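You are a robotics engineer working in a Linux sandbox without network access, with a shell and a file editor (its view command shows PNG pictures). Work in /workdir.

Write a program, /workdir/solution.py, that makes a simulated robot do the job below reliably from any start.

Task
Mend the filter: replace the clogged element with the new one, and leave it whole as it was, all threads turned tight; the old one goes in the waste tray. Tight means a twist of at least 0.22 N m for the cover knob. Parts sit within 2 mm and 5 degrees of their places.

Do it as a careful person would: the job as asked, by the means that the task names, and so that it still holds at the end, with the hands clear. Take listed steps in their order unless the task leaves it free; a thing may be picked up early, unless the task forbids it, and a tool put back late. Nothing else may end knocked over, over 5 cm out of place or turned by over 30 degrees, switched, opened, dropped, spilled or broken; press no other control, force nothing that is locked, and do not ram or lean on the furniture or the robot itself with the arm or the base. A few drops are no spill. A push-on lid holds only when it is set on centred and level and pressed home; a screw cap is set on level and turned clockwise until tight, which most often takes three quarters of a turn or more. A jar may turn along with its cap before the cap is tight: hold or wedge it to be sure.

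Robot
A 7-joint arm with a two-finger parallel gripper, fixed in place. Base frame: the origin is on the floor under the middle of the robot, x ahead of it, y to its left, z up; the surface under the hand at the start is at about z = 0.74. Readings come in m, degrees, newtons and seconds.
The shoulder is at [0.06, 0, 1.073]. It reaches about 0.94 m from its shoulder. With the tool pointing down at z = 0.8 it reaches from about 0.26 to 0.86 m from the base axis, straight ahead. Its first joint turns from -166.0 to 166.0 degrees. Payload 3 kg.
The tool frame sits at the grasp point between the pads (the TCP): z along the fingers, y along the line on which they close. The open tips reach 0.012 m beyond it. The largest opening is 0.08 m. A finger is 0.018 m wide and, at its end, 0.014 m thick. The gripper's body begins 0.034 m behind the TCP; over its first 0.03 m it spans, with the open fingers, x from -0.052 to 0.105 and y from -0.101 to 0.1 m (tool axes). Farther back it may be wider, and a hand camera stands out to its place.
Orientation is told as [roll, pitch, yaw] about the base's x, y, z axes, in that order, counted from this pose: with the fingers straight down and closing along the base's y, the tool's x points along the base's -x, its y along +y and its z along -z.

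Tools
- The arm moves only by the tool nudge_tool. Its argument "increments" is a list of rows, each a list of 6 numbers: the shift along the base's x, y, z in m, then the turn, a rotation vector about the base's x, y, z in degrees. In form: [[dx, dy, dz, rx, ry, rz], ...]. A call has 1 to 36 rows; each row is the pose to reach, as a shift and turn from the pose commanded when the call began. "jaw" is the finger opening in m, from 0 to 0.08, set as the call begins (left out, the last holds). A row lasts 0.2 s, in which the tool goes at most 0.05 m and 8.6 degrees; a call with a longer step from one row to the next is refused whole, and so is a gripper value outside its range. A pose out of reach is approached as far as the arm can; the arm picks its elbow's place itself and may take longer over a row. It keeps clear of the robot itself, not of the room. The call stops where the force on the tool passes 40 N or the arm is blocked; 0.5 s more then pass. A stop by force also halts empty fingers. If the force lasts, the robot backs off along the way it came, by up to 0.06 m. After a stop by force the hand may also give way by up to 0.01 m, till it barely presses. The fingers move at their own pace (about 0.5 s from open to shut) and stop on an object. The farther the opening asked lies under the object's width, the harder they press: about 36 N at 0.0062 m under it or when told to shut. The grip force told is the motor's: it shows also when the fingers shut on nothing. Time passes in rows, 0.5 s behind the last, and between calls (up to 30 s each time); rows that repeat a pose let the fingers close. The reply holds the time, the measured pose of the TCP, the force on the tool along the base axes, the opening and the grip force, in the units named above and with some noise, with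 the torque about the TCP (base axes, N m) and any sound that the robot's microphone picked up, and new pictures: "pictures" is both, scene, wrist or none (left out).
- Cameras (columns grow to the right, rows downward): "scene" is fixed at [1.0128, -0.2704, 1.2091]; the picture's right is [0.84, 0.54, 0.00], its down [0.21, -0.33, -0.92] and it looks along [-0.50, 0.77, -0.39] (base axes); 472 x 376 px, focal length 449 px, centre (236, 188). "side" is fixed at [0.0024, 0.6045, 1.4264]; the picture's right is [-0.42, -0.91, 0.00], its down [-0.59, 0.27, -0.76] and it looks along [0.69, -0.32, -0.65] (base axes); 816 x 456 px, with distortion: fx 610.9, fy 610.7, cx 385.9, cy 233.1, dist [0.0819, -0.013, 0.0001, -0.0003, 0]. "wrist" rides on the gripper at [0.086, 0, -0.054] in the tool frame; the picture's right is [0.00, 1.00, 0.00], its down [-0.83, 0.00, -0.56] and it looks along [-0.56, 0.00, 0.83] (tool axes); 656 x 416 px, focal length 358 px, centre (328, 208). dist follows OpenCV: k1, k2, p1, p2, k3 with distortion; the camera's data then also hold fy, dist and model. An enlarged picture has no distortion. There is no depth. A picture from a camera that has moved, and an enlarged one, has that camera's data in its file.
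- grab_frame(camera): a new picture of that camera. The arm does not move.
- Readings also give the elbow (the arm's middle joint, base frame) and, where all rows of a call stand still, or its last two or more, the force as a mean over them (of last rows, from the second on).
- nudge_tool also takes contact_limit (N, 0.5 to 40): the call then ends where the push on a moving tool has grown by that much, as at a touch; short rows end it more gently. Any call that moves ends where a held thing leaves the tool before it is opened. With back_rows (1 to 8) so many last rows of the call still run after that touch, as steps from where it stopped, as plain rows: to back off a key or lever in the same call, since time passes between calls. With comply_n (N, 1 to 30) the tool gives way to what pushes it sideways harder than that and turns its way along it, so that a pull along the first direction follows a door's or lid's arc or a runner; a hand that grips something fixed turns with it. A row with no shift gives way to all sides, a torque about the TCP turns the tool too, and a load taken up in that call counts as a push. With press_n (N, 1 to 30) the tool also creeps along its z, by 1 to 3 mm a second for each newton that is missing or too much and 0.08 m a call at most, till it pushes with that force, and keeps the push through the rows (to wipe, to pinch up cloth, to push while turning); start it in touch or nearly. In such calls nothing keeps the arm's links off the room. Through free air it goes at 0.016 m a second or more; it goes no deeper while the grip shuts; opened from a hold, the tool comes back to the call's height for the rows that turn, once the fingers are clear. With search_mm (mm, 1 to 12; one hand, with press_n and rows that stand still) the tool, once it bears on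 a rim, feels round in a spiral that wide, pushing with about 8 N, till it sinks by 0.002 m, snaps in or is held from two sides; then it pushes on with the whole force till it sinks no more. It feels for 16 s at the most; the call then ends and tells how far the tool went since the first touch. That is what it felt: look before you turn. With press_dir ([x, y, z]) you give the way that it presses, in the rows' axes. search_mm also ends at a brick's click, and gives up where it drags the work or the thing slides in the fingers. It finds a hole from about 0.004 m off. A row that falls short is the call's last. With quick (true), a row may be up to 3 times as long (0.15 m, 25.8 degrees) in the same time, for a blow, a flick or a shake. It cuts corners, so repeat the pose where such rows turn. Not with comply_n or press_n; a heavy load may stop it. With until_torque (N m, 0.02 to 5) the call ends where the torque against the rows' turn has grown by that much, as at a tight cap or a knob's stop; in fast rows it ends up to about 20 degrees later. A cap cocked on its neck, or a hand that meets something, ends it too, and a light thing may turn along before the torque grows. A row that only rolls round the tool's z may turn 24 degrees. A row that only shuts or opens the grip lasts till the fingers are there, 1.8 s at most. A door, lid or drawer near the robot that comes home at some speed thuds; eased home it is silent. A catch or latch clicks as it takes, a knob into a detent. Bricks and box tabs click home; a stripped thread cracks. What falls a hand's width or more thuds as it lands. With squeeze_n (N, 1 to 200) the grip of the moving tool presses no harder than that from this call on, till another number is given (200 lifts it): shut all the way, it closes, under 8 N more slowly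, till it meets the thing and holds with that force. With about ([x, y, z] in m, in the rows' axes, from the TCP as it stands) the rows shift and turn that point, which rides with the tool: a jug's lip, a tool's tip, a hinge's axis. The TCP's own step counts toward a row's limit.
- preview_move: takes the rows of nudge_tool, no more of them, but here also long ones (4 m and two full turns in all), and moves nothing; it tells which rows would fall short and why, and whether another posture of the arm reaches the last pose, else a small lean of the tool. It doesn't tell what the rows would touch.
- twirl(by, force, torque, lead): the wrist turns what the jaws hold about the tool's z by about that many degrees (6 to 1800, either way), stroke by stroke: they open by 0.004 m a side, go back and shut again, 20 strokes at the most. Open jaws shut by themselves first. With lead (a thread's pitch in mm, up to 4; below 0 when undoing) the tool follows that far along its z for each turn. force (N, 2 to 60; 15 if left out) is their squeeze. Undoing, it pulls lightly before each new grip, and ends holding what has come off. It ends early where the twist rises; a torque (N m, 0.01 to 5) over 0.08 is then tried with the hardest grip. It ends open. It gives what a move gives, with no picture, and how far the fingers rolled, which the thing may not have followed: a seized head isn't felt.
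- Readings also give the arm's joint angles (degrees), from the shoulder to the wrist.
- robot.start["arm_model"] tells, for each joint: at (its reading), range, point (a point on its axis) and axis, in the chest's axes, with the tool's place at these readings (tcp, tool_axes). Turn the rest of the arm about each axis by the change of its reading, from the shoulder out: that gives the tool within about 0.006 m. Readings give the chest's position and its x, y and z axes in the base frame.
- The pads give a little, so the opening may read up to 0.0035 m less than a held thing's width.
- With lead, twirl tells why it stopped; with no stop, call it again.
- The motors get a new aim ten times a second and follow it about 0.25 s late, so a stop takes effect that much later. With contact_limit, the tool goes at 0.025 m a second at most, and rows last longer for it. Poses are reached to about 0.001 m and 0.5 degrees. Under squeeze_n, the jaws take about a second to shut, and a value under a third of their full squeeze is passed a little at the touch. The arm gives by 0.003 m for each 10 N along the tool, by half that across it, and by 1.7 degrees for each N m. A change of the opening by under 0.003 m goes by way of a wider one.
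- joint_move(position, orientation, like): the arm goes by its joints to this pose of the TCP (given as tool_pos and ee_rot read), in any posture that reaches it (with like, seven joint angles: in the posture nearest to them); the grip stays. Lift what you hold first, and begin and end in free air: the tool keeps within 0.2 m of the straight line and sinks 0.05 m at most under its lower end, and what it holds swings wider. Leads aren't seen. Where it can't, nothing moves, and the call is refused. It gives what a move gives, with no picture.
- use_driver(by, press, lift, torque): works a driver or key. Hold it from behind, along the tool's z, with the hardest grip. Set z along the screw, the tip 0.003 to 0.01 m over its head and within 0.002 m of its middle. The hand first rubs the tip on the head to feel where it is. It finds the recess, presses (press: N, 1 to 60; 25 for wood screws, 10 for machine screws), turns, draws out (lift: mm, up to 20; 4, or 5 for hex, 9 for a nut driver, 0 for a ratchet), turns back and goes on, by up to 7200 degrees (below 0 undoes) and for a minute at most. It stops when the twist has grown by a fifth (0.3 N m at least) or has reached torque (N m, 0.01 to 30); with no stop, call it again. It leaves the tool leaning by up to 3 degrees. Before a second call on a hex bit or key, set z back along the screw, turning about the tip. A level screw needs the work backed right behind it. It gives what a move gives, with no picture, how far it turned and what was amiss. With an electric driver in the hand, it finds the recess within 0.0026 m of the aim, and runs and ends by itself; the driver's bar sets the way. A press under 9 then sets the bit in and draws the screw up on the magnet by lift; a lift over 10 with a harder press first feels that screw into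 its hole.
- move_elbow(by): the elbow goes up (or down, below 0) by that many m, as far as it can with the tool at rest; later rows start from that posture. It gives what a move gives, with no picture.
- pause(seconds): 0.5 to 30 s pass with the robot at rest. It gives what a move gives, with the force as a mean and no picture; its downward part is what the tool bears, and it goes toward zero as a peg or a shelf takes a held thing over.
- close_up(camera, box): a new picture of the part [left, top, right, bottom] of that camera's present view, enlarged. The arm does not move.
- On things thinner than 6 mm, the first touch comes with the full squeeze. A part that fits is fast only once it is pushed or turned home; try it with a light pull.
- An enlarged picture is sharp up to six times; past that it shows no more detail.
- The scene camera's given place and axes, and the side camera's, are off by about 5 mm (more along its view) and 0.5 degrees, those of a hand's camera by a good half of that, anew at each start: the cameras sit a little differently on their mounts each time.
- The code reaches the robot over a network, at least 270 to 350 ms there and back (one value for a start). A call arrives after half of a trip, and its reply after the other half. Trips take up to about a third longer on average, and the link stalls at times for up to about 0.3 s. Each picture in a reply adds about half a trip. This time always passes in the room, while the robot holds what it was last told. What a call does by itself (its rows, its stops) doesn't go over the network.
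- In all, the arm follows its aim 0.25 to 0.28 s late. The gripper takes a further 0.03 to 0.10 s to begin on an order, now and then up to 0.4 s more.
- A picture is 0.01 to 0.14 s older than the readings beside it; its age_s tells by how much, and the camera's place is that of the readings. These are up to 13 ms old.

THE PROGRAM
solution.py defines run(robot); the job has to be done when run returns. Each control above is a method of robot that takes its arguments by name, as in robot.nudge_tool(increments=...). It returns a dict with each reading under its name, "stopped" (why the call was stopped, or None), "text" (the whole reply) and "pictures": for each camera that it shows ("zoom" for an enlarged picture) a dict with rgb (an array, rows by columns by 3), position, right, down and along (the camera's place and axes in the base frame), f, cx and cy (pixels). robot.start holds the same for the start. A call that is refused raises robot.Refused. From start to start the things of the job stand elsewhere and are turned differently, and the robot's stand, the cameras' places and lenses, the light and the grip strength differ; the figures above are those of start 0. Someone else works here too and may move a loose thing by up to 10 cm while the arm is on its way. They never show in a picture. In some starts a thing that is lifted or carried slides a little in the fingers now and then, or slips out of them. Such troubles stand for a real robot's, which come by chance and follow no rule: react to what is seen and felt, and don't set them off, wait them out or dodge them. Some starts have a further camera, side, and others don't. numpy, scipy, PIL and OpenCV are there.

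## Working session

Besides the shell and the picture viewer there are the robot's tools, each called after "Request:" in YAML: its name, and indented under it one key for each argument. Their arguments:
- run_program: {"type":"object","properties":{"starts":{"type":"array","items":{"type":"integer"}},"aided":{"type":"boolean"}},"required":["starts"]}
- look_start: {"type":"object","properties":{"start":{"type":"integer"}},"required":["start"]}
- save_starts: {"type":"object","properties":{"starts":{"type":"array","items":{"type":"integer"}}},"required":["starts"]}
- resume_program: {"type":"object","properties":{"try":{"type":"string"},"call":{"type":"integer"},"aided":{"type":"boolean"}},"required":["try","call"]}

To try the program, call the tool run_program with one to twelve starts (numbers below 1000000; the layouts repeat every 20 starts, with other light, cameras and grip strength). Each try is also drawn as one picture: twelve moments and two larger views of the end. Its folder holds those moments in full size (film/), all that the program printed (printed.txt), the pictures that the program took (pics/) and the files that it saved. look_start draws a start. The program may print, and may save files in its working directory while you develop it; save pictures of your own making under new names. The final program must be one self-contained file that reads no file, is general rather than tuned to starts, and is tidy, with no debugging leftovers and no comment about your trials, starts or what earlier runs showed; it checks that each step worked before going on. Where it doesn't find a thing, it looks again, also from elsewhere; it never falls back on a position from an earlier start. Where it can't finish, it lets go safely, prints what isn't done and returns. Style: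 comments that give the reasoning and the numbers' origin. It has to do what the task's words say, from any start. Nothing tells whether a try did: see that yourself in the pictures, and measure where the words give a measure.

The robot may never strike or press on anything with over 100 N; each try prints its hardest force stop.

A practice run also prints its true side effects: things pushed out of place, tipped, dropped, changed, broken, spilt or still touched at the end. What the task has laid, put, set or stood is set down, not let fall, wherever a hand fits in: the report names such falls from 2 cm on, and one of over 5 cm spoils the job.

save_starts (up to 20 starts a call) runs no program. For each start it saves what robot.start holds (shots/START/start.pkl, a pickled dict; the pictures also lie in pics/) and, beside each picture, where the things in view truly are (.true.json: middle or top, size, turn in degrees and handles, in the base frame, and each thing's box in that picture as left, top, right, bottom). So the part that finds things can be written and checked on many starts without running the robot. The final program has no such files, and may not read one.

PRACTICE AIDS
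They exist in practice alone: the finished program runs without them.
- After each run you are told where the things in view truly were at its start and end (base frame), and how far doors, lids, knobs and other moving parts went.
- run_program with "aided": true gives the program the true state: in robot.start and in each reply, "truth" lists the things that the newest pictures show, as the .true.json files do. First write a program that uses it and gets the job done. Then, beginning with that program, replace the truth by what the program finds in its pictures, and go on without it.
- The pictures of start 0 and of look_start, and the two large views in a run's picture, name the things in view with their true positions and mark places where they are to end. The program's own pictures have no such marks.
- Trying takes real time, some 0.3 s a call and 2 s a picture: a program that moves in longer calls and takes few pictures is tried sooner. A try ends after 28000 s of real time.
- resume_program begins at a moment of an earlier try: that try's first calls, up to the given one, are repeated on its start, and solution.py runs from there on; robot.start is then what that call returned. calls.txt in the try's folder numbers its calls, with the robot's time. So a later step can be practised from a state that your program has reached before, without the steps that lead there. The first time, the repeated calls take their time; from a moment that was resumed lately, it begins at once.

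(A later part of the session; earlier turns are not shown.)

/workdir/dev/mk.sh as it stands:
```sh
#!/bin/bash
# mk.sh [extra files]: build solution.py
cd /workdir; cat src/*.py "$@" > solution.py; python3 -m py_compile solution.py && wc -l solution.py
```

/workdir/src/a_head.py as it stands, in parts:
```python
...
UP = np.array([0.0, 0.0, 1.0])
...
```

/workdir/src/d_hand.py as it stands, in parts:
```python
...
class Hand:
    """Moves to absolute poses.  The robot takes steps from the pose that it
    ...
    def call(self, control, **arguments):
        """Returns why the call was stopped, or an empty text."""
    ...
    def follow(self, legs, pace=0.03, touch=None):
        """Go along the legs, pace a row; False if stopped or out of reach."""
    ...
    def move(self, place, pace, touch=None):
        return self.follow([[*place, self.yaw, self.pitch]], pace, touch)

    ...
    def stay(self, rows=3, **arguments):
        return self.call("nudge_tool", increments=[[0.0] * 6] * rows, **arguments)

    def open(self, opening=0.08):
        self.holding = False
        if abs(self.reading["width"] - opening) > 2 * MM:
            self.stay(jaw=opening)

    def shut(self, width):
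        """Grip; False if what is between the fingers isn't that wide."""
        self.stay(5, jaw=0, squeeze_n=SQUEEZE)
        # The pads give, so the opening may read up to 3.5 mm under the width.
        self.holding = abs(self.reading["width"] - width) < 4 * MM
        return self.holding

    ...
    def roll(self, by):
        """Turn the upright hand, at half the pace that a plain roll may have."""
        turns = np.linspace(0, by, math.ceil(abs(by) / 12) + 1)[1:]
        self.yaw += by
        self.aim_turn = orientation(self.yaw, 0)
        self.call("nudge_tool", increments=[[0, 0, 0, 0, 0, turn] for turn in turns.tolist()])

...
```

Request:
run_program:
  starts: [60120,30,23,106,13,38]
  aided: true

```text
start 60120: the program ran to its end; ended at 831 s after 277 calls; force stops 0; side effects: none; picture: runs/052_start60120/film.png
truly, at the start (base frame, m): new element middle [0.515, 0.569, 0.763], turned -135.0 degrees; filter cover middle [0.559, 0.417, 0.794], turned -45.0 degrees; cover knob middle [0.559, 0.417, 0.833], turned -45.0 degrees; waste tray inside top [0.696, 0.263, 0.744], turned -63.0 degrees
truly, at the end (base frame, m): new element middle [0.515, 0.569, 0.763], turned -135.0 degrees; filter cover middle [0.559, 0.417, 0.794], turned -45.0 degrees; cover knob middle [0.403, 0.374, 0.755], turned 52.0 degrees; waste tray inside top [0.696, 0.263, 0.744], turned -63.0 degrees; waste tray middle [0.696, 0.263, 0.755], turned -63.0 degrees
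case 0 ok 0
The knob slipped out of the fingers; looking for it.
case 200 ok 0
case 600 ok 0

start 30: the program ran to its end; ended at 1092 s after 382 calls; force stops 3, the hardest at 40 N; side effects: none; picture: runs/052_start30/film.png
truly, at the start (base frame, m): new element middle [0.39, 0.612, 0.763], turned 103.0 degrees; filter cover middle [0.488, 0.488, 0.794], turned -45.0 degrees; cover knob middle [0.488, 0.488, 0.833], turned -45.0 degrees; waste tray inside top [0.655, 0.227, 0.744], turned -47.0 degrees
truly, at the end (base frame, m): new element middle [0.39, 0.612, 0.763], turned 103.0 degrees; filter cover middle [0.488, 0.488, 0.794], turned -45.0 degrees; cover knob middle [0.332, 0.446, 0.755], turned 150.0 degrees; waste tray inside top [0.655, 0.227, 0.744], turned -47.0 degrees; filter leaflet middle [0.599, 0.731, 0.873], turned -33.0 degrees
The knob slipped out of the fingers; looking for it.
The knob slipped out of the fingers; looking for it.
case 0 ok 0
case 200 ok 0
case 600 ok 0

start 23: the program ran to its end; ended at 780 s after 276 calls; force stops 1, the hardest at 40 N; side effects: none; picture: runs/052_start23/film.png
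truly, at the start (base frame, m): new element middle [0.574, 0.167, 0.763], turned 96.0 degrees; filter cover middle [0.59, -0.05, 0.794], turned -90.0 degrees; cover knob middle [0.59, -0.05, 0.833], turned -90.0 degrees; waste tray inside top [0.66, -0.381, 0.744], turned -59.0 degrees; waste tray middle [0.66, -0.381, 0.755], turned -59.0 degrees
truly, at the end (base frame, m): new element middle [0.574, 0.167, 0.763], turned 96.0 degrees; filter cover middle [0.59, -0.05, 0.794], turned -90.0 degrees; cover knob middle [0.451, 0.028, 0.755], turned -177.0 degrees; waste tray inside top [0.66, -0.381, 0.744], turned -59.0 degrees
case 0 ok 0
case 200 ok 0
case 600 ok 0

start 106: the program ran to its end; ended at 936 s after 280 calls; force stops 1, the hardest at 40 N; side effects: none; picture: runs/052_start106/film.png
truly, at the start (base frame, m): new element middle [0.706, 0.005, 0.763], turned 54.0 degrees; filter cover middle [0.59, -0.15, 0.794], turned -90.0 degrees; cover knob middle [0.59, -0.15, 0.833], turned -90.0 degrees; waste tray inside top [0.544, -0.356, 0.744], turned -64.0 degrees; waste tray middle [0.544, -0.356, 0.755], turned -64.0 degrees
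truly, at the end (base frame, m): new element middle [0.706, 0.005, 0.763], turned 54.0 degrees; filter cover middle [0.59, -0.15, 0.794], turned -90.0 degrees; cover knob middle [0.449, -0.229, 0.755], turned -141.0 degrees; waste tray inside top [0.544, -0.356, 0.744], turned -64.0 degrees; waste tray middle [0.544, -0.356, 0.755], turned -64.0 degrees; filter leaflet middle [0.86, -0.205, 0.873], turned -88.0 degrees
case 0 ok 0
case 200 ok 0
case 600 ok 0

start 13: the program ran to its end; ended at 800 s after 271 calls; force stops 1, the hardest at 40 N; side effects: none; picture: runs/052_start13/film.png
truly, at the start (base frame, m): new element middle [0.041, 0.622, 0.763], turned -176.0 degrees; filter cover middle [0.2, 0.59, 0.794], turned 0.0 degrees; cover knob middle [0.2, 0.59, 0.833], turned 0.0 degrees; waste tray inside top [0.505, 0.595, 0.744], turned 32.0 degrees
truly, at the end (base frame, m): new element middle [0.041, 0.622, 0.763], turned -176.0 degrees; filter cover middle [0.2, 0.59, 0.794], turned 0.0 degrees; cover knob middle [0.12, 0.45, 0.755], turned -61.0 degrees; waste tray inside top [0.505, 0.595, 0.744], turned 32.0 degrees
case 0 ok 0
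case 200 ok 0
case 600 ok 0

start 38: the program ran to its end; ended at 1404 s after 414 calls; force stops 8, the hardest at 40 N; side effects: none; picture: runs/052_start38/film.png
truly, at the start (base frame, m): new element middle [0.462, 0.591, 0.763], turned -82.0 degrees; filter cover middle [0.523, 0.382, 0.794], turned -45.0 degrees; cover knob middle [0.523, 0.382, 0.833], turned -45.0 degrees; waste tray inside top [0.78, 0.126, 0.744], turned -19.0 degrees
truly, at the end (base frame, m): new element middle [0.462, 0.591, 0.763], turned -82.0 degrees; filter cover middle [0.523, 0.382, 0.794], turned -45.0 degrees; cover knob middle [0.367, 0.339, 0.755], turned -88.0 degrees; waste tray inside top [0.78, 0.126, 0.744], turned -19.0 degrees
case 0 ok 0
case 200 ok 0
case 600 ok 0
```

```bash
cd /workdir; for s in 60120 23 13 30 38; do echo "=========== $s"; grep -E "CASE|twirl|knob_is_loose|passed its|< unscrew" -A0 runs/052_start$s/log.txt | grep -v '^--' | sed -E "s/'force': [0-9]+, //; s/\[-?[0-9]+, -?[0-9]+, -?[0-9]+, -?[0-9]+.*//" | cut -c1-220; done
```

```text
=========== 60120
> knob_is_loose #33 wall 60
< knob_is_loose False
   #34 twirl 0 {'by': -1800, 'lead': -1.25} 133.5 [558.7, 417.5, 841.6] [-0.1, -0.1, -104.6] F [-0.2, 1.0, -0.4] w 0.0544  ['fingers rolled: -930.0'] 
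   #35 twirl 0 {'by': -1800, 'lead': -1.25} 209.0 [558.5, 417.1, 845.0] [0.7, 0.0, -104.2] F [0.6, 0.8, -0.4] w 0.0544  ['fingers rolled: -900.0'] 
   #36 twirl 0 {'by': -1800, 'lead': -1.25} 240.6 [558.9, 417.2, 851.8] [0.2, 0.2, -104.1] F [-0.7, -0.3, -1.0] w 0.0356 it has come off its thread and is still held ['fingers rolled: -360.0'] 
< unscrew True
=== CASE 0
> knob_is_loose #90 wall 342
< knob_is_loose False
   #92 twirl 0 {'by': -1800, 'lead': -1.25} 338.1 [558.6, 417.1, 854.4] [0.1, 0.1, -104.9] F [0.6, 0.5, -1.0] w 0.0348 it has come off its thread and is still held ['fingers rolled: -210.0'] 
< unscrew True
=== CASE 200
   #171 twirl 0 {'by': 200, 'lead': 1.25} 485.3 [558.8, 417.2, 847.9] [-0.2, 0.1, 25.4] F [-0.6, 0.5, 0.1] w 0.0548  ['fingers rolled: 200.0'] 
> knob_is_loose #185 wall 510
< knob_is_loose False
   #187 twirl 0 {'by': -1800, 'lead': -1.25} 574.6 [557.9, 417.2, 855.7] [0.6, 0.1, -95.4] F [0.4, 0.7, -0.2] w 0.035 it has come off its thread and is still held ['fingers rolled: -940.0'] 
< unscrew True
=== CASE 600
   #244 twirl 0 {'by': 600, 'lead': 1.25} 722.0 [559.2, 417.0, 845.8] [-0.7, -0.1, -15.6] F [1.4, -0.3, -0.1] w 0.0546  ['fingers rolled: 600.0'] 
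> knob_is_loose #256 wall 762
< knob_is_loose False
   #258 twirl 0 {'by': -1800, 'lead': -1.25} 794.1 [558.3, 417.3, 853.3] [0.4, -0.2, -104.2] F [-0.5, -0.2, -1.1] w 0.0352 it has come off its thread and is still held ['fingers rolled: -750.0'] 
< unscrew True
=========== 23
> knob_is_loose #43 wall 68
< knob_is_loose False
   #44 twirl 0 {'by': -1800, 'lead': -1.25} 147.1 [590.3, -49.7, 844.0] [0.4, -0.4, -138.7] F [0.0, 0.9, 1.1] w 0.0546  ['fingers rolled: -940.0'] 
   #45 twirl 0 {'by': -1800, 'lead': -1.25} 209.6 [589.9, -50.0, 846.8] [0.3, -0.1, -138.0] F [0.8, 0.3, 0.3] w 0.0546  ['fingers rolled: -720.0'] 
   #46 twirl 0 {'by': -1800, 'lead': -1.25} 271.3 [588.5, -50.6, 854.7] [0.4, 0.1, -137.9] F [0.0, 0.5, -0.1] w 0.0355 it has come off its thread and is still held ['fingers rolled: -720.0'] 
< unscrew True
=== CASE 0
> knob_is_loose #101 wall 347
< knob_is_loose False
   #103 twirl 0 {'by': -1800, 'lead': -1.25} 370.3 [589.8, -50.7, 848.7] [0.3, -0.2, 78.7] F [0.1, -1.3, -0.2] w 0.0355 the force on the tool passed its limit at 40 N (the readings ['fingers rolled: -60.0'] 
< unscrew False
> knob_is_loose #115 wall 375
< knob_is_loose False
   #117 twirl 0 {'by': -1800, 'lead': -1.25} 407.4 [578.2, -48.1, 852.3] [0.1, -0.3, 170.1] F [0.4, -0.5, 0.1] w 0.0335 it has come off its thread and is still held ['fingers rolled: -171.0'] 
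< unscrew True
=== CASE 200
   #172 twirl 0 {'by': 200, 'lead': 1.25} 507.3 [589.9, -49.1, 847.0] [-0.1, 0.0, -19.9] F [0.0, -0.7, -0.6] w 0.0548  ['fingers rolled: 200.0'] 
> knob_is_loose #186 wall 497
< knob_is_loose False
   #188 twirl 0 {'by': -1800, 'lead': -1.25} 551.5 [589.7, -49.4, 852.9] [-0.1, 0.0, 170.4] F [1.3, 0.4, -1.0] w 0.0353 it has come off its thread and is still held ['fingers rolled: -350.0'] 
< unscrew True
=== CASE 600
   #243 twirl 0 {'by': 600, 'lead': 1.25} 673.0 [590.0, -50.0, 846.5] [0.2, -0.5, -60.2] F [0.3, -0.1, 0.1] w 0.0542  ['fingers rolled: 600.0'] 
> knob_is_loose #255 wall 663
< knob_is_loose False
   #257 twirl 0 {'by': -1800, 'lead': -1.25} 744.9 [589.5, -50.9, 854.5] [0.2, -0.1, -139.3] F [0.5, 0.6, -0.6] w 0.0349 it has come off its thread and is still held ['fingers rolled: -760.0'] 
< unscrew True
=========== 13
> knob_is_loose #38 wall 67
< knob_is_loose False
   #39 twirl 0 {'by': -1800, 'lead': -1.25} 142.1 [199.9, 589.8, 843.4] [-0.4, 0.5, -59.7] F [-0.6, -0.9, -0.2] w 0.0544  ['fingers rolled: -930.0'] 
   #40 twirl 0 {'by': -1800, 'lead': -1.25} 204.3 [199.9, 590.4, 845.7] [0.1, 0.0, -59.3] F [-0.1, -0.2, -0.2] w 0.0544  ['fingers rolled: -720.0'] 
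   #41 twirl 0 {'by': -1800, 'lead': -1.25} 273.9 [200.2, 589.6, 847.9] [0.1, 0.0, -162.8] F [-1.2, -0.3, 0.3] w 0.0542  ['fingers rolled: -599.0'] 
   #42 twirl 0 {'by': -1800, 'lead': -1.25} 288.7 [208.1, 564.4, 847.3] [0.0, -0.9, -63.0] F [0.2, -3.4, 1.4] w 0.0 the force on the tool passed its limit at 40 N (the readings ['fingers rolled: -68.0'] 
< unscrew False
> knob_is_loose #55 wall 296
< knob_is_loose False
   #57 twirl 0 {'by': -1800, 'lead': -1.25} 325.3 [199.6, 590.0, 851.8] [0.0, -0.1, -60.3] F [-0.1, -0.4, -0.7] w 0.0346 it has come off its thread and is still held ['fingers rolled: -210.0'] 
< unscrew True
=== CASE 0
> knob_is_loose #112 wall 401
< knob_is_loose False
   #114 twirl 0 {'by': -1800, 'lead': -1.25} 425.1 [199.5, 590.0, 853.1] [-0.1, 0.1, -59.8] F [-0.5, -0.6, -1.0] w 0.0355 it has come off its thread and is still held ['fingers rolled: -210.0'] 
< unscrew True
=== CASE 200
   #169 twirl 0 {'by': 200, 'lead': 1.25} 531.3 [200.2, 590.0, 846.7] [0.1, 0.2, 70.3] F [0.7, -0.4, -0.4] w 0.0536  ['fingers rolled: 200.0'] 
> knob_is_loose #182 wall 541
< knob_is_loose False
   #184 twirl 0 {'by': -1800, 'lead': -1.25} 561.3 [200.3, 590.1, 852.6] [0.0, 0.1, -59.7] F [-0.2, 0.0, -1.1] w 0.0352 it has come off its thread and is still held ['fingers rolled: -210.0'] 
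< unscrew True
=== CASE 600
   #239 twirl 0 {'by': 600, 'lead': 1.25} 691.6 [200.9, 590.3, 844.8] [0.1, -0.2, 29.9] F [-0.2, 0.1, -1.1] w 0.0539  ['fingers rolled: 600.0'] 
> knob_is_loose #251 wall 699
< knob_is_loose False
   #252 twirl 0 {'by': -1800, 'lead': -1.25} 762.5 [200.1, 590.0, 853.2] [0.3, 0.0, -60.1] F [0.2, 1.2, -0.5] w 0.0345 it has come off its thread and is still held ['fingers rolled: -750.0'] 
< unscrew True
=========== 30
> knob_is_loose #40 wall 70
< knob_is_loose False
   #41 twirl 0 {'by': -1800, 'lead': -1.25} 143.8 [487.8, 488.0, 843.7] [-0.2, -0.5, -95.3] F [0.5, -0.5, -0.5] w 0.0548  ['fingers rolled: -940.0'] 
   #42 twirl 0 {'by': -1800, 'lead': -1.25} 219.2 [488.2, 488.2, 846.7] [0.2, -0.5, -94.7] F [-0.5, 0.5, -0.4] w 0.0548  ['fingers rolled: -900.0'] 
   #43 twirl 0 {'by': -1800, 'lead': -1.25} 250.9 [488.1, 487.9, 852.5] [0.3, -0.2, -94.9] F [0.3, 0.5, -0.6] w 0.0354 it has come off its thread and is still held ['fingers rolled: -360.0'] 
< unscrew True
=== CASE 0
> knob_is_loose #138 wall 416
< knob_is_loose False
   #140 twirl 0 {'by': -1800, 'lead': -1.25} 428.9 [485.4, 486.3, 848.7] [0.0, 0.3, -143.7] F [0.1, -1.8, -0.2] w 0.0353 the force on the tool passed its limit at 40 N (the readings ['fingers rolled: -152.0'] 
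< unscrew False
> knob_is_loose #153 wall 449
< knob_is_loose False
   #155 twirl 0 {'by': -1800, 'lead': -1.25} 528.5 [487.9, 487.5, 859.1] [0.1, 0.2, -86.2] F [0.0, 0.0, 1.0] w 0.0531  ['fingers rolled: -951.0'] 
< unscrew False
> knob_is_loose #168 wall 531
< knob_is_loose False
   #170 twirl 0 {'by': -1800, 'lead': -1.25} 569.8 [484.7, 488.6, 848.1] [0.0, 0.1, 164.3] F [-0.4, -0.6, 0.4] w 0.0348 the force on the tool passed its limit at 40 N (the readings ['fingers rolled: -104.0'] 
< unscrew False
> knob_is_loose #182 wall 566
< knob_is_loose False
   #184 twirl 0 {'by': -1800, 'lead': -1.25} 607.4 [484.6, 487.0, 848.8] [0.0, 0.0, -166.2] F [0.0, 0.7, 0.2] w 0.0346 the force on the tool passed its limit at 40 N (the readings ['fingers rolled: -132.0'] 
< unscrew False
> knob_is_loose #197 wall 607
< knob_is_loose False
   #199 twirl 0 {'by': -1800, 'lead': -1.25} 673.0 [487.9, 487.1, 853.0] [0.0, 0.1, -76.9] F [0.2, 0.3, -0.7] w 0.0352 it has come off its thread and is still held ['fingers rolled: -412.0'] 
< unscrew True
=== CASE 200
   #280 twirl 0 {'by': 200, 'lead': 1.25} 824.4 [487.4, 487.6, 847.2] [0.1, 0.1, 24.8] F [-0.9, -0.6, 0.4] w 0.0545  ['fingers rolled: 200.0'] 
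> knob_is_loose #293 wall 824
< knob_is_loose False
   #295 twirl 0 {'by': -1800, 'lead': -1.25} 855.3 [487.8, 487.1, 851.3] [0.0, 0.1, -95.2] F [0.0, 0.3, -0.5] w 0.0347 it has come off its thread and is still held ['fingers rolled: -220.0'] 
< unscrew True
=== CASE 600
   #349 twirl 0 {'by': 600, 'lead': 1.25} 983.9 [487.9, 487.9, 846.3] [-0.1, 0.0, -15.6] F [0.9, 1.8, 0.0] w 0.0547  ['fingers rolled: 600.0'] 
> knob_is_loose #362 wall 1019
< knob_is_loose False
   #363 twirl 0 {'by': -1800, 'lead': -1.25} 1055.5 [487.3, 487.5, 854.7] [0.7, -0.1, -94.6] F [0.9, 0.0, -0.6] w 0.0355 it has come off its thread and is still held ['fingers rolled: -760.0'] 
< unscrew True
=========== 38
> knob_is_loose #38 wall 69
< knob_is_loose False
   #39 twirl 0 {'by': -1800, 'lead': -1.25} 140.1 [523.2, 381.3, 843.2] [-0.2, 0.1, -94.5] F [0.6, 0.0, 0.5] w 0.0549  ['fingers rolled: -940.0'] 
   #40 twirl 0 {'by': -1800, 'lead': -1.25} 214.5 [523.4, 381.9, 846.2] [0.1, 0.0, -93.9] F [-0.3, -0.7, -0.8] w 0.0549  ['fingers rolled: -900.0'] 
   #41 twirl 0 {'by': -1800, 'lead': -1.25} 245.9 [523.1, 381.8, 852.5] [0.4, -0.1, -93.9] F [-0.1, -0.3, -0.6] w 0.0358 it has come off its thread and is still held ['fingers rolled: -360.0'] 
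< unscrew True
=== CASE 0
> knob_is_loose #97 wall 352
< knob_is_loose False
   #99 twirl 0 {'by': -1800, 'lead': -1.25} 347.8 [522.4, 382.4, 848.2] [0.0, 0.0, 138.8] F [1.0, 0.8, 0.8] w 0.0347 the force on the tool passed its limit at 40 N (the readings ['fingers rolled: -82.0'] 
< unscrew False
> knob_is_loose #111 wall 382
< knob_is_loose False
   #113 twirl 0 {'by': -1800, 'lead': -1.25} 423.0 [524.0, 381.6, 855.9] [0.2, 0.4, 158.9] F [0.0, 0.2, 0.5] w 0.0349 the force on the tool passed its limit at 40 N (the readings ['fingers rolled: -634.0'] 
< unscrew False
> knob_is_loose #126 wall 442
< knob_is_loose False
   #128 twirl 0 {'by': -1800, 'lead': -1.25} 518.8 [523.4, 383.6, 861.3] [0.0, 0.3, -95.3] F [0.0, 0.4, -0.3] w 0.0536  ['fingers rolled: -941.0'] 
< unscrew False
> knob_is_loose #141 wall 517
< knob_is_loose False
   #143 twirl 0 {'by': -1800, 'lead': -1.25} 617.5 [523.0, 380.6, 860.3] [0.2, 0.7, -95.6] F [0.1, -0.1, -0.3] w 0.0527  ['fingers rolled: -941.0'] 
< unscrew False
> knob_is_loose #156 wall 599
< knob_is_loose False
   #158 twirl 0 {'by': -1800, 'lead': -1.25} 656.2 [525.3, 380.2, 848.0] [0.2, 0.2, 140.4] F [0.3, 0.6, 0.2] w 0.0347 the force on the tool passed its limit at 40 N (the readings ['fingers rolled: -82.0'] 
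< unscrew False
> knob_is_loose #170 wall 633
< knob_is_loose False
   #172 twirl 0 {'by': -1800, 'lead': -1.25} 731.4 [523.6, 382.0, 856.4] [-0.1, -0.1, -155.1] F [-0.7, 1.4, -1.1] w 0.035 the force on the tool passed its limit at 40 N (the readings ['fingers rolled: -686.0'] 
< unscrew False
> knob_is_loose #185 wall 705
< knob_is_loose False
   #187 twirl 0 {'by': -1800, 'lead': -1.25} 769.1 [521.7, 381.9, 847.9] [-0.1, 0.6, -178.7] F [-0.5, 0.4, -0.1] w 0.0354 the force on the tool passed its limit at 40 N (the readings ['fingers rolled: -129.0'] 
< unscrew False
> knob_is_loose #199 wall 739
< knob_is_loose False
   #201 twirl 0 {'by': -1800, 'lead': -1.25} 805.9 [516.2, 382.4, 848.5] [0.8, 0.0, 177.0] F [-0.7, -0.1, 0.3] w 0.0352 the force on the tool passed its limit at 40 N (the readings ['fingers rolled: -128.0'] 
< unscrew False
> knob_is_loose #213 wall 774
< knob_is_loose False
   #215 twirl 0 {'by': -1800, 'lead': -1.25} 841.9 [522.9, 381.8, 849.9] [0.1, 0.0, 173.9] F [0.0, -1.0, -0.4] w 0.035 the force on the tool passed its limit at 40 N (the readings ['fingers rolled: -105.0'] 
< unscrew False
> knob_is_loose #228 wall 806
< knob_is_loose False
   #230 twirl 0 {'by': -1800, 'lead': -1.25} 878.9 [520.4, 383.3, 848.9] [-0.1, 0.5, 153.9] F [0.2, -0.1, 1.0] w 0.0356 the force on the tool passed its limit at 40 N (the readings ['fingers rolled: -106.0'] 
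< unscrew False
> knob_is_loose #242 wall 842
< knob_is_loose False
   #244 twirl 0 {'by': -1800, 'lead': -1.25} 933.9 [542.6, 404.1, 848.4] [0.4, 0.6, -161.5] F [1.5, 0.0, 0.8] w 0.0 the grip shut on nothing ['fingers rolled: -176.0'] 
< unscrew False
> knob_is_loose #258 wall 893
< knob_is_loose False
   #260 twirl 0 {'by': -1800, 'lead': -1.25} 998.2 [523.0, 381.9, 855.5] [-0.1, 0.3, -95.4] F [-0.6, -0.9, 0.1] w 0.0353 it has come off its thread and is still held ['fingers rolled: -402.0'] 
< unscrew True
=== CASE 200
   #314 twirl 0 {'by': 200, 'lead': 1.25} 1100.6 [522.8, 381.8, 846.1] [-0.2, 0.0, 25.2] F [0.8, -0.4, -0.3] w 0.0543  ['fingers rolled: 200.0'] 
> knob_is_loose #326 wall 1079
< knob_is_loose False
   #328 twirl 0 {'by': -1800, 'lead': -1.25} 1172.5 [522.6, 381.6, 851.8] [0.3, 0.8, -78.8] F [0.2, -0.9, 0.0] w 0.0343 it has come off its thread and is still held ['fingers rolled: -580.0'] 
< unscrew True
=== CASE 600
   #382 twirl 0 {'by': 600, 'lead': 1.25} 1298.1 [523.0, 382.0, 845.2] [-0.1, 0.1, -15.5] F [0.4, 0.1, -0.3] w 0.0545  ['fingers rolled: 600.0'] 
> knob_is_loose #394 wall 1316
< knob_is_loose False
   #395 twirl 0 {'by': -1800, 'lead': -1.25} 1367.2 [522.8, 381.8, 852.5] [0.5, -0.5, -94.6] F [-0.4, 0.4, -0.7] w 0.0357 it has come off its thread and is still held ['fingers rolled: -760.0'] 
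< unscrew True
```

```bash
cd /workdir; sed -n '/CASE 0/,/#145 /p' runs/052_start38/log.txt | cut -c1-250 | grep -v "plan_grip" | head -110
```

```text
=== CASE 0
> fit knob #58 wall 290
   #59 nudge 3  279.2 [368.0, 340.6, 889.3] [0.0, -0.1, 45.2] F [0.1, -0.3, 0.2] w 0.0565   
   #60 move_ 0 {'by': 0.3} 280.3 [368.0, 340.6, 889.3] [0.0, -0.1, 45.2] F [0.9, 0.0, -0.3] w 0.0565  ['out of reach, approached as far as the arm can: row 1'] [0, 6, 47, 145, -8, 31, 8]
  near 20 knob [367.2, 339.5, 754.6] tilt 1.3@93 q 0.84 moved [-0.1, 0.0, -0.0] err [-0.8, 0.5, -0.4] tilt 0 yaw 0.0
> take knob [367.2, 339.5, 754.6] tilt 1.3@93 #61 wall 293
> grasp knob [367.2, 339.5, 754.6] tilt 1.3@93 #61 wall 293
   #63 nudge 7  283.9 [368.0, 339.4, 889.4] [-0.1, -0.1, 45.2] F [0.0, -0.5, -0.9] w 0.0565   
   #64 nudge 20 {'contact_limit': 4} 288.7 [366.8, 339.9, 791.5] [-0.1, -0.1, 45.2] F [0.4, 0.6, -0.5] w 0.0565   
   #65 nudge 4 {'contact_limit': 4} 290.3 [366.6, 339.5, 773.5] [-0.1, -0.1, 45.2] F [-0.1, -0.6, 0.3] w 0.0565   
   #66 nudge 3 {'contact_limit': 4} 291.9 [366.9, 339.8, 762.2] [-0.1, -0.1, 45.2] F [0.3, -1.0, -0.1] w 0.0565   
  near 21 knob [366.7, 339.1, 755.7] tilt 0.7@44 q 0.81 moved [-0.5, -0.4, 1.1] err [-1.3, 0.1, 0.7] tilt 0 yaw 0.0
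   #68 nudge 5 {'jaw': 0, 'squeeze_n': 30} 294.6 [367.0, 339.8, 762.0] [-0.1, -0.1, 45.2] F [-0.4, -0.6, 0.3] w 0.0345   
  near 22 knob [366.1, 339.1, 755.9] tilt 0.9@71 q 0.82 moved [-0.7, 0.1, 0.2] err [-0.9, -0.9, 0.9] tilt 0 yaw 0.0
< grasp True
   #70 nudge 2 {'contact_limit': 12} 296.9 [366.9, 339.5, 776.7] [-0.1, -0.1, 45.1] F [0.2, -0.2, -0.2] w 0.0345   
  near 23 knob [366.7, 339.6, 770.1] tilt 0.6@96 q 0.79 moved [0.8, 0.7, -0.6] err [-0.3, -0.4, 0.1] tilt 0 yaw 0.0
< take True
> lower_onto_stud knob #71 wall 309
   #72 nudge 1  298.8 [367.9, 339.5, 783.9] [0.0, -0.1, 45.2] F [0.3, 0.2, -0.3] w 0.0345   
   #73 nudge 10  301.6 [523.6, 382.3, 879.2] [0.0, -0.1, 45.2] F [0.3, 0.2, -0.7] w 0.0345   
  near 24 knob [523.3, 382.6, 872.1] tilt 0.3@66 q 0.86 moved [-0.1, 0.2, -0.4] err [0.3, 0.6, 0.1] tilt 0 yaw 0.0
   #75 nudge 3 {'contact_limit': 4} 303.8 [523.5, 381.8, 871.7] [-0.1, -0.1, 45.2] F [0.6, 0.0, -0.9] w 0.0345   
   #76 nudge 2 {'contact_limit': 4} 305.0 [523.2, 382.0, 865.9] [-0.1, -0.1, 45.2] F [0.5, 0.1, -0.9] w 0.0345   
  near 25 knob [523.0, 381.9, 859.1] tilt 0.3@60 q 0.84 moved [0.0, -0.3, 0.2] err [-0.0, -0.1, 0.1] tilt 0 yaw 0.0
   #78 nudge 2 {'contact_limit': 4} 307.0 [523.4, 382.0, 862.2] [-0.1, -0.1, 45.2] F [1.0, 0.2, -0.4] w 0.0345   
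   #79 nudge 1 {'contact_limit': 4} 308.0 [523.3, 382.0, 859.2] [-0.1, -0.1, 45.2] F [-0.6, 0.2, -0.1] w 0.0345   
   #80 nudge 7 {'contact_limit': 4} 309.7 [523.2, 382.4, 853.9] [-0.1, -0.1, 45.2] F [-0.5, 1.0, -1.2] w 0.0345 stopped in row 5: the force on the tool changed by as much a  
   #81 nudge 3 {'press_n': 8, 'comply_n': 2} 311.2 [523.1, 381.7, 847.5] [-0.1, -0.1, 45.2] F [-3.0, -2.9, 7.3] w 0.0345   
  near 26 knob [523.0, 381.8, 840.5] tilt 0.5@83 q 0.83 moved [0.2, 0.2, -0.2] err [0.0, -0.2, 0.5] tilt 0 yaw 0.0
< lower_onto_stud True
   #83 nudge 3 {'jaw': np.float64(0.056400000000000006)} 314.0 [523.1, 381.7, 847.5] [0.0, -0.1, 45.2] F [-0.2, 0.7, 0.0] w 0.0566   
   #84 nudge 3  315.4 [523.2, 382.0, 885.8] [0.0, -0.1, 45.2] F [0.0, 0.2, -1.0] w 0.0566   
   #85 nudge 5  317.3 [523.6, 383.4, 943.4] [0.0, -0.1, 45.2] F [0.6, -0.8, -0.6] w 0.0566   
   #86 move_ 0 {'by': 0.3} 318.6 [523.5, 383.8, 943.2] [0.0, -0.1, 45.2] F [-0.2, 0.2, -0.5] w 0.0566  ['out of reach, approached as far as the arm can: row 1'] [14, 20, 27, 114, -12, 48, 2]
  near 27 knob [523.0, 382.2, 839.7] tilt 1.0@38 q 0.86 moved [0.0, 0.4, -0.7] err [0.0, 0.2, -0.3] tilt 0 yaw 0.0
< fit True
> put_aside knob #87 wall 340
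   #88 nudge 2  320.7 [524.7, 383.6, 944.2] [0.0, -0.1, 45.2] F [0.5, -0.2, -0.4] w 0.0566   
   #89 move_ 0 {'by': 0.3} 321.9 [524.7, 383.6, 944.1] [0.0, -0.1, 45.2] F [0.2, -0.9, -0.2] w 0.0566  ['out of reach, approached as far as the arm can: row 1'] [14, 20, 27, 114, -12, 48, 2]
  near 28 knob [522.9, 381.9, 839.5] tilt 1.3@53 q 0.85 moved [-0.2, -0.3, -0.2] err [-0.1, -0.1, -0.5] tilt 0 yaw 0.0
> grasp knob [522.9, 381.9, 839.5] tilt 1.3@53 #90 wall 342
   #91 nudge 5  324.6 [522.1, 381.7, 888.6] [0.0, 0.0, 45.2] F [-0.1, -0.1, 0.6] w 0.0566   
   #92 nudge 3 {'contact_limit': 4} 326.0 [523.5, 382.0, 875.9] [0.0, 0.0, 45.2] F [-0.4, -0.2, 0.0] w 0.0566   
   #93 nudge 4 {'contact_limit': 4} 327.6 [523.2, 382.2, 858.9] [0.0, -0.1, 45.2] F [0.5, 0.8, -0.1] w 0.0566   
   #94 nudge 3 {'contact_limit': 4} 329.0 [523.0, 382.2, 847.0] [0.0, -0.1, 45.2] F [0.5, 0.6, 0.9] w 0.0566   
  near 29 knob [523.0, 382.1, 840.6] tilt 0.4@65 q 0.80 moved [0.1, 0.2, 1.1] err [-0.0, 0.1, 0.6] tilt 0 yaw 0.0
   #96 nudge 5 {'jaw': 0, 'squeeze_n': 30} 331.8 [523.1, 381.9, 847.1] [0.0, -0.1, 45.2] F [3.7, 0.1, 0.2] w 0.0343   
  near 30 knob [522.9, 382.0, 840.6] tilt 0.4@81 q 0.80 moved [-0.0, -0.1, -0.0] err [-0.1, 0.0, 0.6] tilt 0 yaw 0.0
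< grasp True
> knob_is_loose #97 wall 352
   #98 nudge 4 {'contact_limit': 4} 334.1 [523.2, 381.9, 847.1] [0.0, -0.1, 45.2] F [0.2, -0.5, -0.9] w 0.0343 stopped in row 4: the force on the tool changed by as much a  
< knob_is_loose False
> unscrew #98 wall 356
   #99 twirl 0 {'by': -1800, 'force': 30, 'lead': -1.25} 347.8 [522.4, 382.4, 848.2] [0.0, 0.0, 138.8] F [1.0, 0.8, 0.8] w 0.0347 the force on the tool passed its limit at 40 N (the readings ['fingers rolled: -82.0'] [2, 35, 39, 115, -33, 42, -78]
   #100 nudge 3 {'jaw': np.float64(0.056400000000000006)} 349.4 [522.4, 382.4, 848.2] [0.0, 0.0, 138.8] F [-0.5, 0.1, 0.5] w 0.0566   
< unscrew False
< put_aside False
> put_aside knob #100 wall 369
   #101 nudge 3  350.9 [522.6, 382.5, 889.8] [0.0, 0.1, 138.7] F [0.0, -0.5, 0.3] w 0.0566   
   #102 nudge 19  355.5 [523.2, 383.7, 944.9] [0.1, 0.1, 45.2] F [0.7, 0.0, -0.3] w 0.0566   
   #103 move_ 0 {'by': 0.3} 356.6 [523.2, 383.6, 944.8] [0.1, 0.1, 45.3] F [0.1, 0.0, 0.2] w 0.0566  ['out of reach, approached as far as the arm can: row 1'] [12, 20, 29, 114, -12, 49, 3]
  near 31 knob [523.0, 382.3, 839.6] tilt 1.1@30 q 0.84 moved [0.1, 0.3, -1.0] err [-0.0, 0.3, -0.4] tilt 0 yaw 2.0
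> grasp knob [523.0, 382.3, 839.6] tilt 1.1@30 #104 wall 374
   #105 nudge 5  359.1 [523.7, 382.3, 889.1] [0.1, 0.1, 45.3] F [-0.1, 0.5, 0.4] w 0.0566   
   #106 nudge 3 {'contact_limit': 4} 360.5 [523.7, 382.4, 876.5] [0.1, 0.1, 45.2] F [0.1, -0.2, 0.3] w 0.0566   
   #107 nudge 4 {'contact_limit': 4} 362.2 [523.1, 381.6, 858.7] [0.1, 0.1, 45.3] F [-1.1, 0.3, 0.3] w 0.0566   
   #108 nudge 3 {'contact_limit': 4} 363.6 [522.6, 382.1, 847.2] [0.0, 0.1, 45.3] F [0.9, 0.4, 0.0] w 0.0566   
  near 32 knob [522.9, 382.2, 840.6] tilt 0.4@46 q 0.80 moved [-0.1, -0.1, 1.0] err [-0.1, 0.2, 0.6] tilt 0 yaw 2.0
   #110 nudge 5 {'jaw': 0, 'squeeze_n': 30} 366.5 [522.9, 381.6, 847.1] [0.1, 0.2, 45.2] F [-0.9, -2.6, -0.5] w 0.0346   
  near 33 knob [523.0, 382.4, 840.5] tilt 0.4@42 q 0.74 moved [0.1, 0.2, -0.1] err [0.0, 0.4, 0.5] tilt 0 yaw 2.0
< grasp True
> knob_is_loose #111 wall 382
   #112 nudge 4 {'contact_limit': 4} 368.6 [522.9, 381.6, 847.2] [0.2, 0.1, 45.2] F [0.2, -0.4, -0.2] w 0.0346 stopped in row 3: the force on the tool changed by as much a  
< knob_is_loose False
> unscrew #112 wall 384
   #113 twirl 0 {'by': -1800, 'force': 30, 'lead': -1.25} 423.0 [524.0, 381.6, 855.9] [0.2, 0.4, 158.9] F [0.0, 0.2, 0.5] w 0.0349 the force on the tool passed its limit at 40 N (the readings ['fingers rolled: -634.0'] [2, 34, 39, 115, -32, 42, -99]
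   #114 nudge 3 {'jaw': np.float64(0.056400000000000006)} 424.7 [524.0, 381.6, 855.9] [0.2, 0.4, 158.9] F [-0.3, -0.5, -0.1] w 0.0559   
< unscrew False
< put_aside False
> put_aside knob #114 wall 428
   #115 nudge 3  426.1 [524.1, 381.7, 889.1] [-0.4, 0.3, 158.9] F [-0.5, -0.3, 0.6] w 0.0559   
   #116 nudge 22  431.3 [524.3, 383.2, 945.6] [-0.1, 0.1, 44.7] F [1.1, -0.4, 0.3] w 0.0559   
   #117 move_ 0 {'by': 0.3} 432.4 [524.2, 383.2, 945.5] [-0.1, 0.1, 44.8] F [-0.4, 0.3, 0.4] w 0.0559  ['out of reach, approached as far as the arm can: row 1'] [16, 19, 24, 114, -11, 49, 2]
  near 34 knob [523.0, 382.0, 839.3] tilt 1.0@62 q 0.86 moved [-0.0, -0.3, -1.3] err [-0.0, 0.0, -0.7] tilt 0 yaw 2.0
> grasp knob [523.0, 382.0, 839.3] tilt 1.0@62 #118 wall 433
   #119 nudge 5  435.0 [522.8, 382.0, 888.7] [-0.1, 0.1, 44.8] F [0.0, 0.5, -0.7] w 0.0559   
   #120 nudge 3 {'contact_limit': 4} 436.4 [523.3, 382.4, 876.0] [-0.1, 0.1, 44.8] F [-0.1, -0.8, 0.1] w 0.0559   
   #121 nudge 4 {'contact_limit': 4} 438.0 [522.8, 381.6, 857.7] [-0.1, 0.1, 44.8] F [-0.3, 0.1, -0.9] w 0.0559   
   #122 nudge 3 {'contact_limit': 4} 439.5 [523.2, 382.5, 846.1] [-0.1, 0.1, 44.8] F [-0.2, 0.7, -0.6] w 0.0559   
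  near 35 knob [522.8, 382.1, 840.8] tilt 0.5@52 q 0.82 moved [-0.2, 0.0, 1.5] err [-0.2, 0.1, 0.8] tilt 0 yaw 2.0
   #124 nudge 1 {'contact_limit': 4} 441.3 [523.0, 382.4, 847.5] [-0.1, 0.1, 44.8] F [-0.3, -0.1, 0.6] w 0.0559   
   #125 nudge 5 {'jaw': 0, 'squeeze_n': 30} 443.7 [523.3, 382.0, 847.6] [-0.1, 0.1, 44.8] F [1.5, -1.9, -0.5] w 0.0348   
  near 36 knob [522.9, 382.1, 840.5] tilt 0.4@29 q 0.78 moved [0.1, 0.0, -0.3] err [-0.1, 0.1, 0.5] tilt 0 yaw 2.0
< grasp True
> knob_is_loose #126 wall 442
   #127 nudge 4 {'contact_limit': 4} 445.7 [523.3, 382.0, 847.6] [-0.1, 0.1, 44.8] F [0.4, -1.3, 0.3] w 0.0348 stopped in row 2: the force on the tool changed by as much a  
< knob_is_loose False
> unscrew #127 wall 443
   #128 twirl 0 {'by': -1800, 'force': 30, 'lead': -1.25} 518.8 [523.4, 383.6, 861.3] [0.0, 0.3, -95.3] F [0.0, 0.4, -0.3] w 0.0536  ['fingers rolled: -941.0'] [-11, 42, 54, 113, -46, 49, -196]
   #129 nudge 3 {'jaw': np.float64(0.056400000000000006)} 520.3 [523.4, 383.6, 861.3] [0.0, 0.3, -95.3] F [0.4, 0.7, -0.8] w 0.0565   
< unscrew False
< put_aside False
> put_aside knob #129 wall 500
   #130 nudge 2  521.5 [523.3, 383.6, 889.3] [0.0, 0.3, -95.3] F [-0.9, -0.5, 0.0] w 0.0565   
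   #131 nudge 20  526.3 [524.2, 383.4, 902.3] [-0.1, 0.0, 157.8] F [0.1, 0.4, -0.1] w 0.0565   
   #132 nudge 20  531.1 [523.2, 382.8, 944.6] [0.0, 0.1, 45.0] F [0.5, 0.7, 0.6] w 0.0565   
   #133 move_ 0 {'by': 0.3} 532.2 [523.3, 382.8, 944.4] [0.0, 0.1, 45.1] F [-1.2, 0.0, -0.4] w 0.0565  ['out of reach, approached as far as the arm can: row 1'] [17, 19, 24, 115, -10, 48, 1]
  near 37 knob [522.7, 382.1, 839.9] tilt 1.3@36 q 0.86 moved [-0.3, 0.0, -0.6] err [-0.3, 0.1, -0.1] tilt 0 yaw 2.0
> grasp knob [522.7, 382.1, 839.9] tilt 1.3@36 #134 wall 508
```

```bash
cd /workdir; cat > dev/pull.py <<'E'


def run(robot):
    hand = Hand(robot)
    def knob():
        for cam in ('wrist', 'scene'):
            t = [t for t in robot.grab_frame(camera=cam)['truth'] if 'knob' in t['name']]
            if t: return t[0]['centre'], t[0]['yaw'], t[0]['tilt']
    def P(tag, s=''):
        r = hand.reading
        print(tag, np.round(hand.place * 1000, 1), r['ee_rot'], 'F', r['wrist_force'], 'T', r['ft_torque'][2], 'w', r['width'], knob(), s[:60])
    P('start')
    for k in range(8):
        s = hand.call('nudge_tool', increments=[[0, 0, 0.001, 0, 0, 0]] * 3); hand.aim = hand.place
        P('up %d' % k, s)
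E
dev/mk.sh dev/pull.py
```

```text
1394 solution.py
```

Request:
resume_program:
  try: "052_start38"
  call: 97
  aided: true

```text
start 38: the program ran to its end; ended at 344 s after 17 calls; force stops 0; side effects: filter knob is still touched; picture: runs/053_start38/film.png
truly, at the start (base frame, m): new element middle [0.462, 0.591, 0.763], turned -82.0 degrees; filter cover middle [0.523, 0.382, 0.794], turned -45.0 degrees; cover knob middle [0.523, 0.382, 0.833], turned -45.0 degrees; waste tray inside top [0.78, 0.126, 0.744], turned -19.0 degrees
truly, at the end (base frame, m): new element middle [0.462, 0.591, 0.763], turned -82.0 degrees; filter cover middle [0.523, 0.382, 0.794], turned -45.0 degrees; cover knob middle [0.523, 0.382, 0.848], turned 0.0 degrees; waste tray inside top [0.78, 0.126, 0.744], turned -19.0 degrees; filter leaflet middle [0.816, 0.516, 0.873], turned -52.0 degrees; waste tray middle [0.78, 0.126, 0.755], turned -19.0 degrees
start [522.7 381.4 846.3] [0.1, -0.1, 44.9] F [-0.5, -0.1, 0.1] T 0.01 w 0.0344 ([0.523, 0.382, 0.84], 0.0, 0) 
up 0 [522.7 381.4 846.3] [0.1, -0.1, 44.9] F [0.1, 0.3, -1.9] T -0.01 w 0.0344 ([0.523, 0.382, 0.84], 0.0, 0) 
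up 1 [522.8 381.5 848.7] [0.1, -0.1, 44.9] F [0.1, -0.4, 1.0] T -0.04 w 0.0344 ([0.523, 0.382, 0.842], 0.0, 0) 
up 2 [523.1 381.3 849.3] [0.1, -0.1, 44.9] F [0.1, 0.5, -0.8] T 0.0 w 0.0344 ([0.523, 0.382, 0.843], 0.0, 0) 
up 3 [522.9 381.1 850.2] [0.1, -0.1, 44.9] F [0.4, -0.6, 0.0] T -0.04 w 0.0344 ([0.523, 0.382, 0.844], 0.0, 0) 
up 4 [523.  381.3 851.1] [0.1, -0.1, 44.9] F [0.5, 0.8, -0.4] T -0.01 w 0.0344 ([0.523, 0.382, 0.845], 0.0, 0) 
up 5 [522.9 381.5 851.7] [0.1, -0.1, 44.9] F [-0.1, 0.3, 0.7] T -0.03 w 0.0344 ([0.523, 0.382, 0.846], 0.0, 0) 
up 6 [522.7 381.2 852.9] [0.1, -0.1, 44.9] F [-0.9, -0.4, -0.5] T -0.03 w 0.0344 ([0.523, 0.382, 0.847], 0.0, 0) 
up 7 [523.  381.3 854.4] [0.1, -0.1, 44.9] F [0.0, 0.2, -0.8] T 0.01 w 0.0344 ([0.523, 0.382, 0.848], 0.0, 0)
```

```bash
cd /workdir; cat > dev/pull.py <<'E'


def run(robot):
    hand = Hand(robot)
    def knob():
        for cam in ('wrist', 'scene'):
            t = [t for t in robot.grab_frame(camera=cam)['truth'] if 'knob' in t['name']]
            if t: return t[0]['centre'], t[0]['yaw'], t[0]['tilt']
    def P(tag, s=''):
        r = hand.reading
        print(tag, np.round(hand.place * 1000, 1), r['ee_rot'], 'F', r['wrist_force'], 'T', r['ft_torque'][2], 'w', r['width'], knob(), str(s)[:60])
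    P('start'); home = hand.place; yaw = hand.yaw
    def back():
        hand.follow([[*(home + 0.003 * UP), hand.yaw, 0]], 0.002, 6)
        hand.stay(press_n=8, comply_n=2); P('  set on')
        hand.open(0.056); hand.follow([[*home, yaw, 0]], 0.01); hand.follow([[*home, yaw, 0]], 0.01); hand.shut(0.0364); hand.holding = False
        P('  gripped')
    for ccw, limit in ((0, 12), (30, 12), (0, 8), (70, 12), (70, 8), (0, 6)):
        print('=== ccw', ccw, 'limit', limit)
        if ccw:
            hand.roll(ccw); P('rolled', hand.reading['stopped'])
            hand.open(0.056); hand.follow([[*home, yaw, 0]], 0.01); hand.follow([[*home, yaw, 0]], 0.01); hand.shut(0.0364); hand.holding = False
            P('regripped')
        ok = hand.move(hand.aim + 0.006 * UP, pace=0.002, touch=limit); P('pull', ok)
        if not ok:
            for k in range(5):
                s = hand.call('nudge_tool', increments=[[0, 0, 0.001, 0, 0, 0]] * 3); hand.aim = hand.place
                P('up %d' % k, s)
        back()
E
dev/mk.sh dev/pull.py
```

```text
1408 solution.py
```

Request:
resume_program:
  try: "052_start38"
  call: 97
  aided: true

```text
start 38: the program ran to its end; ended at 450 s after 102 calls; force stops 0; side effects: filter knob is still touched; picture: runs/054_start38/film.png
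truly, at the start (base frame, m): new element middle [0.462, 0.591, 0.763], turned -82.0 degrees; filter cover middle [0.523, 0.382, 0.794], turned -45.0 degrees; cover knob middle [0.523, 0.382, 0.833], turned -45.0 degrees; waste tray inside top [0.78, 0.126, 0.744], turned -19.0 degrees
truly, at the end (base frame, m): new element middle [0.462, 0.591, 0.763], turned -82.0 degrees; filter cover middle [0.523, 0.382, 0.794], turned -45.0 degrees; cover knob middle [0.523, 0.382, 0.84], turned 0.0 degrees; waste tray inside top [0.78, 0.126, 0.744], turned -19.0 degrees; filter leaflet middle [0.816, 0.516, 0.873], turned -52.0 degrees; waste tray middle [0.78, 0.126, 0.755], turned -19.0 degrees
.382, 0.845], 2.0, 0) 
up 4 [522.7 381.5 848.8] [0.0, -0.1, 44.9] F [0.2, -0.7, -0.9] T 0.02 w 0.0347 ([0.523, 0.382, 0.845], 2.0, 0) 
  set on [522.7 381.5 843.9] [0.0, -0.2, 44.9] F [-3.6, -3.0, 10.6] T -0.02 w 0.0347 ([0.523, 0.382, 0.84], 2.0, 0) 
  gripped [522.6 380.9 846.5] [-0.1, -0.2, 44.8] F [2.6, 0.0, 0.4] T 0.04 w 0.0346 ([0.523, 0.382, 0.84], 1.0, 0) 
=== ccw 70 limit 12
rolled [524.1 380.  847.1] [0.1, 0.1, 113.8] F [4.9, -1.9, 1.0] T -0.66 w 0.0353 ([0.523, 0.382, 0.84], 2.0, 0) None
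regripped [522.4 380.8 846.7] [-0.3, 0.2, 44.9] F [2.3, -2.5, 0.8] T 0.0 w 0.0346 ([0.523, 0.382, 0.84], 1.0, 0) 
pull [521.8 381.5 852. ] [-0.2, 0.2, 45.0] F [1.1, -0.9, -1.0] T -0.01 w 0.0346 ([0.523, 0.382, 0.846], 1.0, 0) True
  set on [522.1 380.9 846.9] [-0.2, 0.2, 44.9] F [-0.9, -2.1, 8.0] T 0.04 w 0.0348 ([0.523, 0.382, 0.84], 1.0, 0) 
  gripped [522.8 381.2 844. ] [-0.1, 0.2, 45.0] F [-1.0, -0.2, 0.3] T 0.04 w 0.0345 ([0.523, 0.382, 0.84], 1.0, 0) 
=== ccw 70 limit 8
rolled [524.  380.5 844.3] [0.0, 0.3, 113.7] F [3.9, -1.3, 0.2] T -0.64 w 0.0351 ([0.523, 0.382, 0.84], 2.0, 0) None
regripped [522.1 380.8 846.6] [-0.2, -0.1, 45.0] F [-0.8, -3.6, 0.9] T 0.03 w 0.0345 ([0.523, 0.382, 0.84], 2.0, 0) 
pull [522.2 381.4 851.6] [-0.2, -0.1, 45.0] F [-0.4, -0.9, -1.0] T -0.02 w 0.0345 ([0.523, 0.383, 0.846], 1.0, 0) True
  set on [522.  380.7 846.6] [-0.2, -0.1, 45.0] F [-2.1, -3.0, 7.9] T -0.04 w 0.0345 ([0.523, 0.382, 0.84], 1.0, 0) 
  gripped [522.6 381.3 844.3] [-0.3, -0.1, 45.0] F [1.9, -2.9, 0.0] T -0.04 w 0.0345 ([0.523, 0.382, 0.84], 0.0, 0) 
=== ccw 0 limit 6
pull [522.4 381.5 844.3] [-0.2, -0.1, 45.0] F [0.4, -0.4, 0.1] T 0.01 w 0.0345 ([0.523, 0.382, 0.84], 0.0, 0) False
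up 0 [522.2 381.4 844.9] [-0.2, -0.1, 45.0] F [0.1, -0.1, -0.9] T 0.02 w 0.0345 ([0.523, 0.382, 0.841], 0.0, 0) 
up 1 [522.3 381.4 845.8] [-0.2, -0.1, 45.0] F [-1.2, 0.3, -0.8] T 0.0 w 0.0345 ([0.523, 0.382, 0.842], 0.0, 0) 
up 2 [522.3 381.4 846.9] [-0.2, -0.1, 45.0] F [0.1, -0.4, -0.6] T -0.05 w 0.0345 ([0.523, 0.382, 0.843], 0.0, 0) 
up 3 [522.3 381.4 848. ] [-0.2, -0.1, 45.0] F [0.4, -0.3, -0.8] T 0.0 w 0.0345 ([0.523, 0.382, 0.844], 0.0, 0) 
up 4 [522.2 381.4 848.8] [-0.2, -0.1, 45.0] F [-0.2, 0.7, 0.3] T 0.0 w 0.0345 ([0.523, 0.382, 0.845], 0.0, 0) 
  set on [522.5 381.  844.1] [-0.3, -0.1, 45.0] F [-2.6, -2.3, 8.4] T 0.01 w 0.0345 ([0.523, 0.382, 0.84], 0.0, 0) 
  gripped [522.5 381.2 844.1] [-0.3, -0.1, 45.1] F [0.4, -0.1, 0.1] T 0.01 w 0.0346 ([0.523, 0.382, 0.84], 0.0, 0)
```

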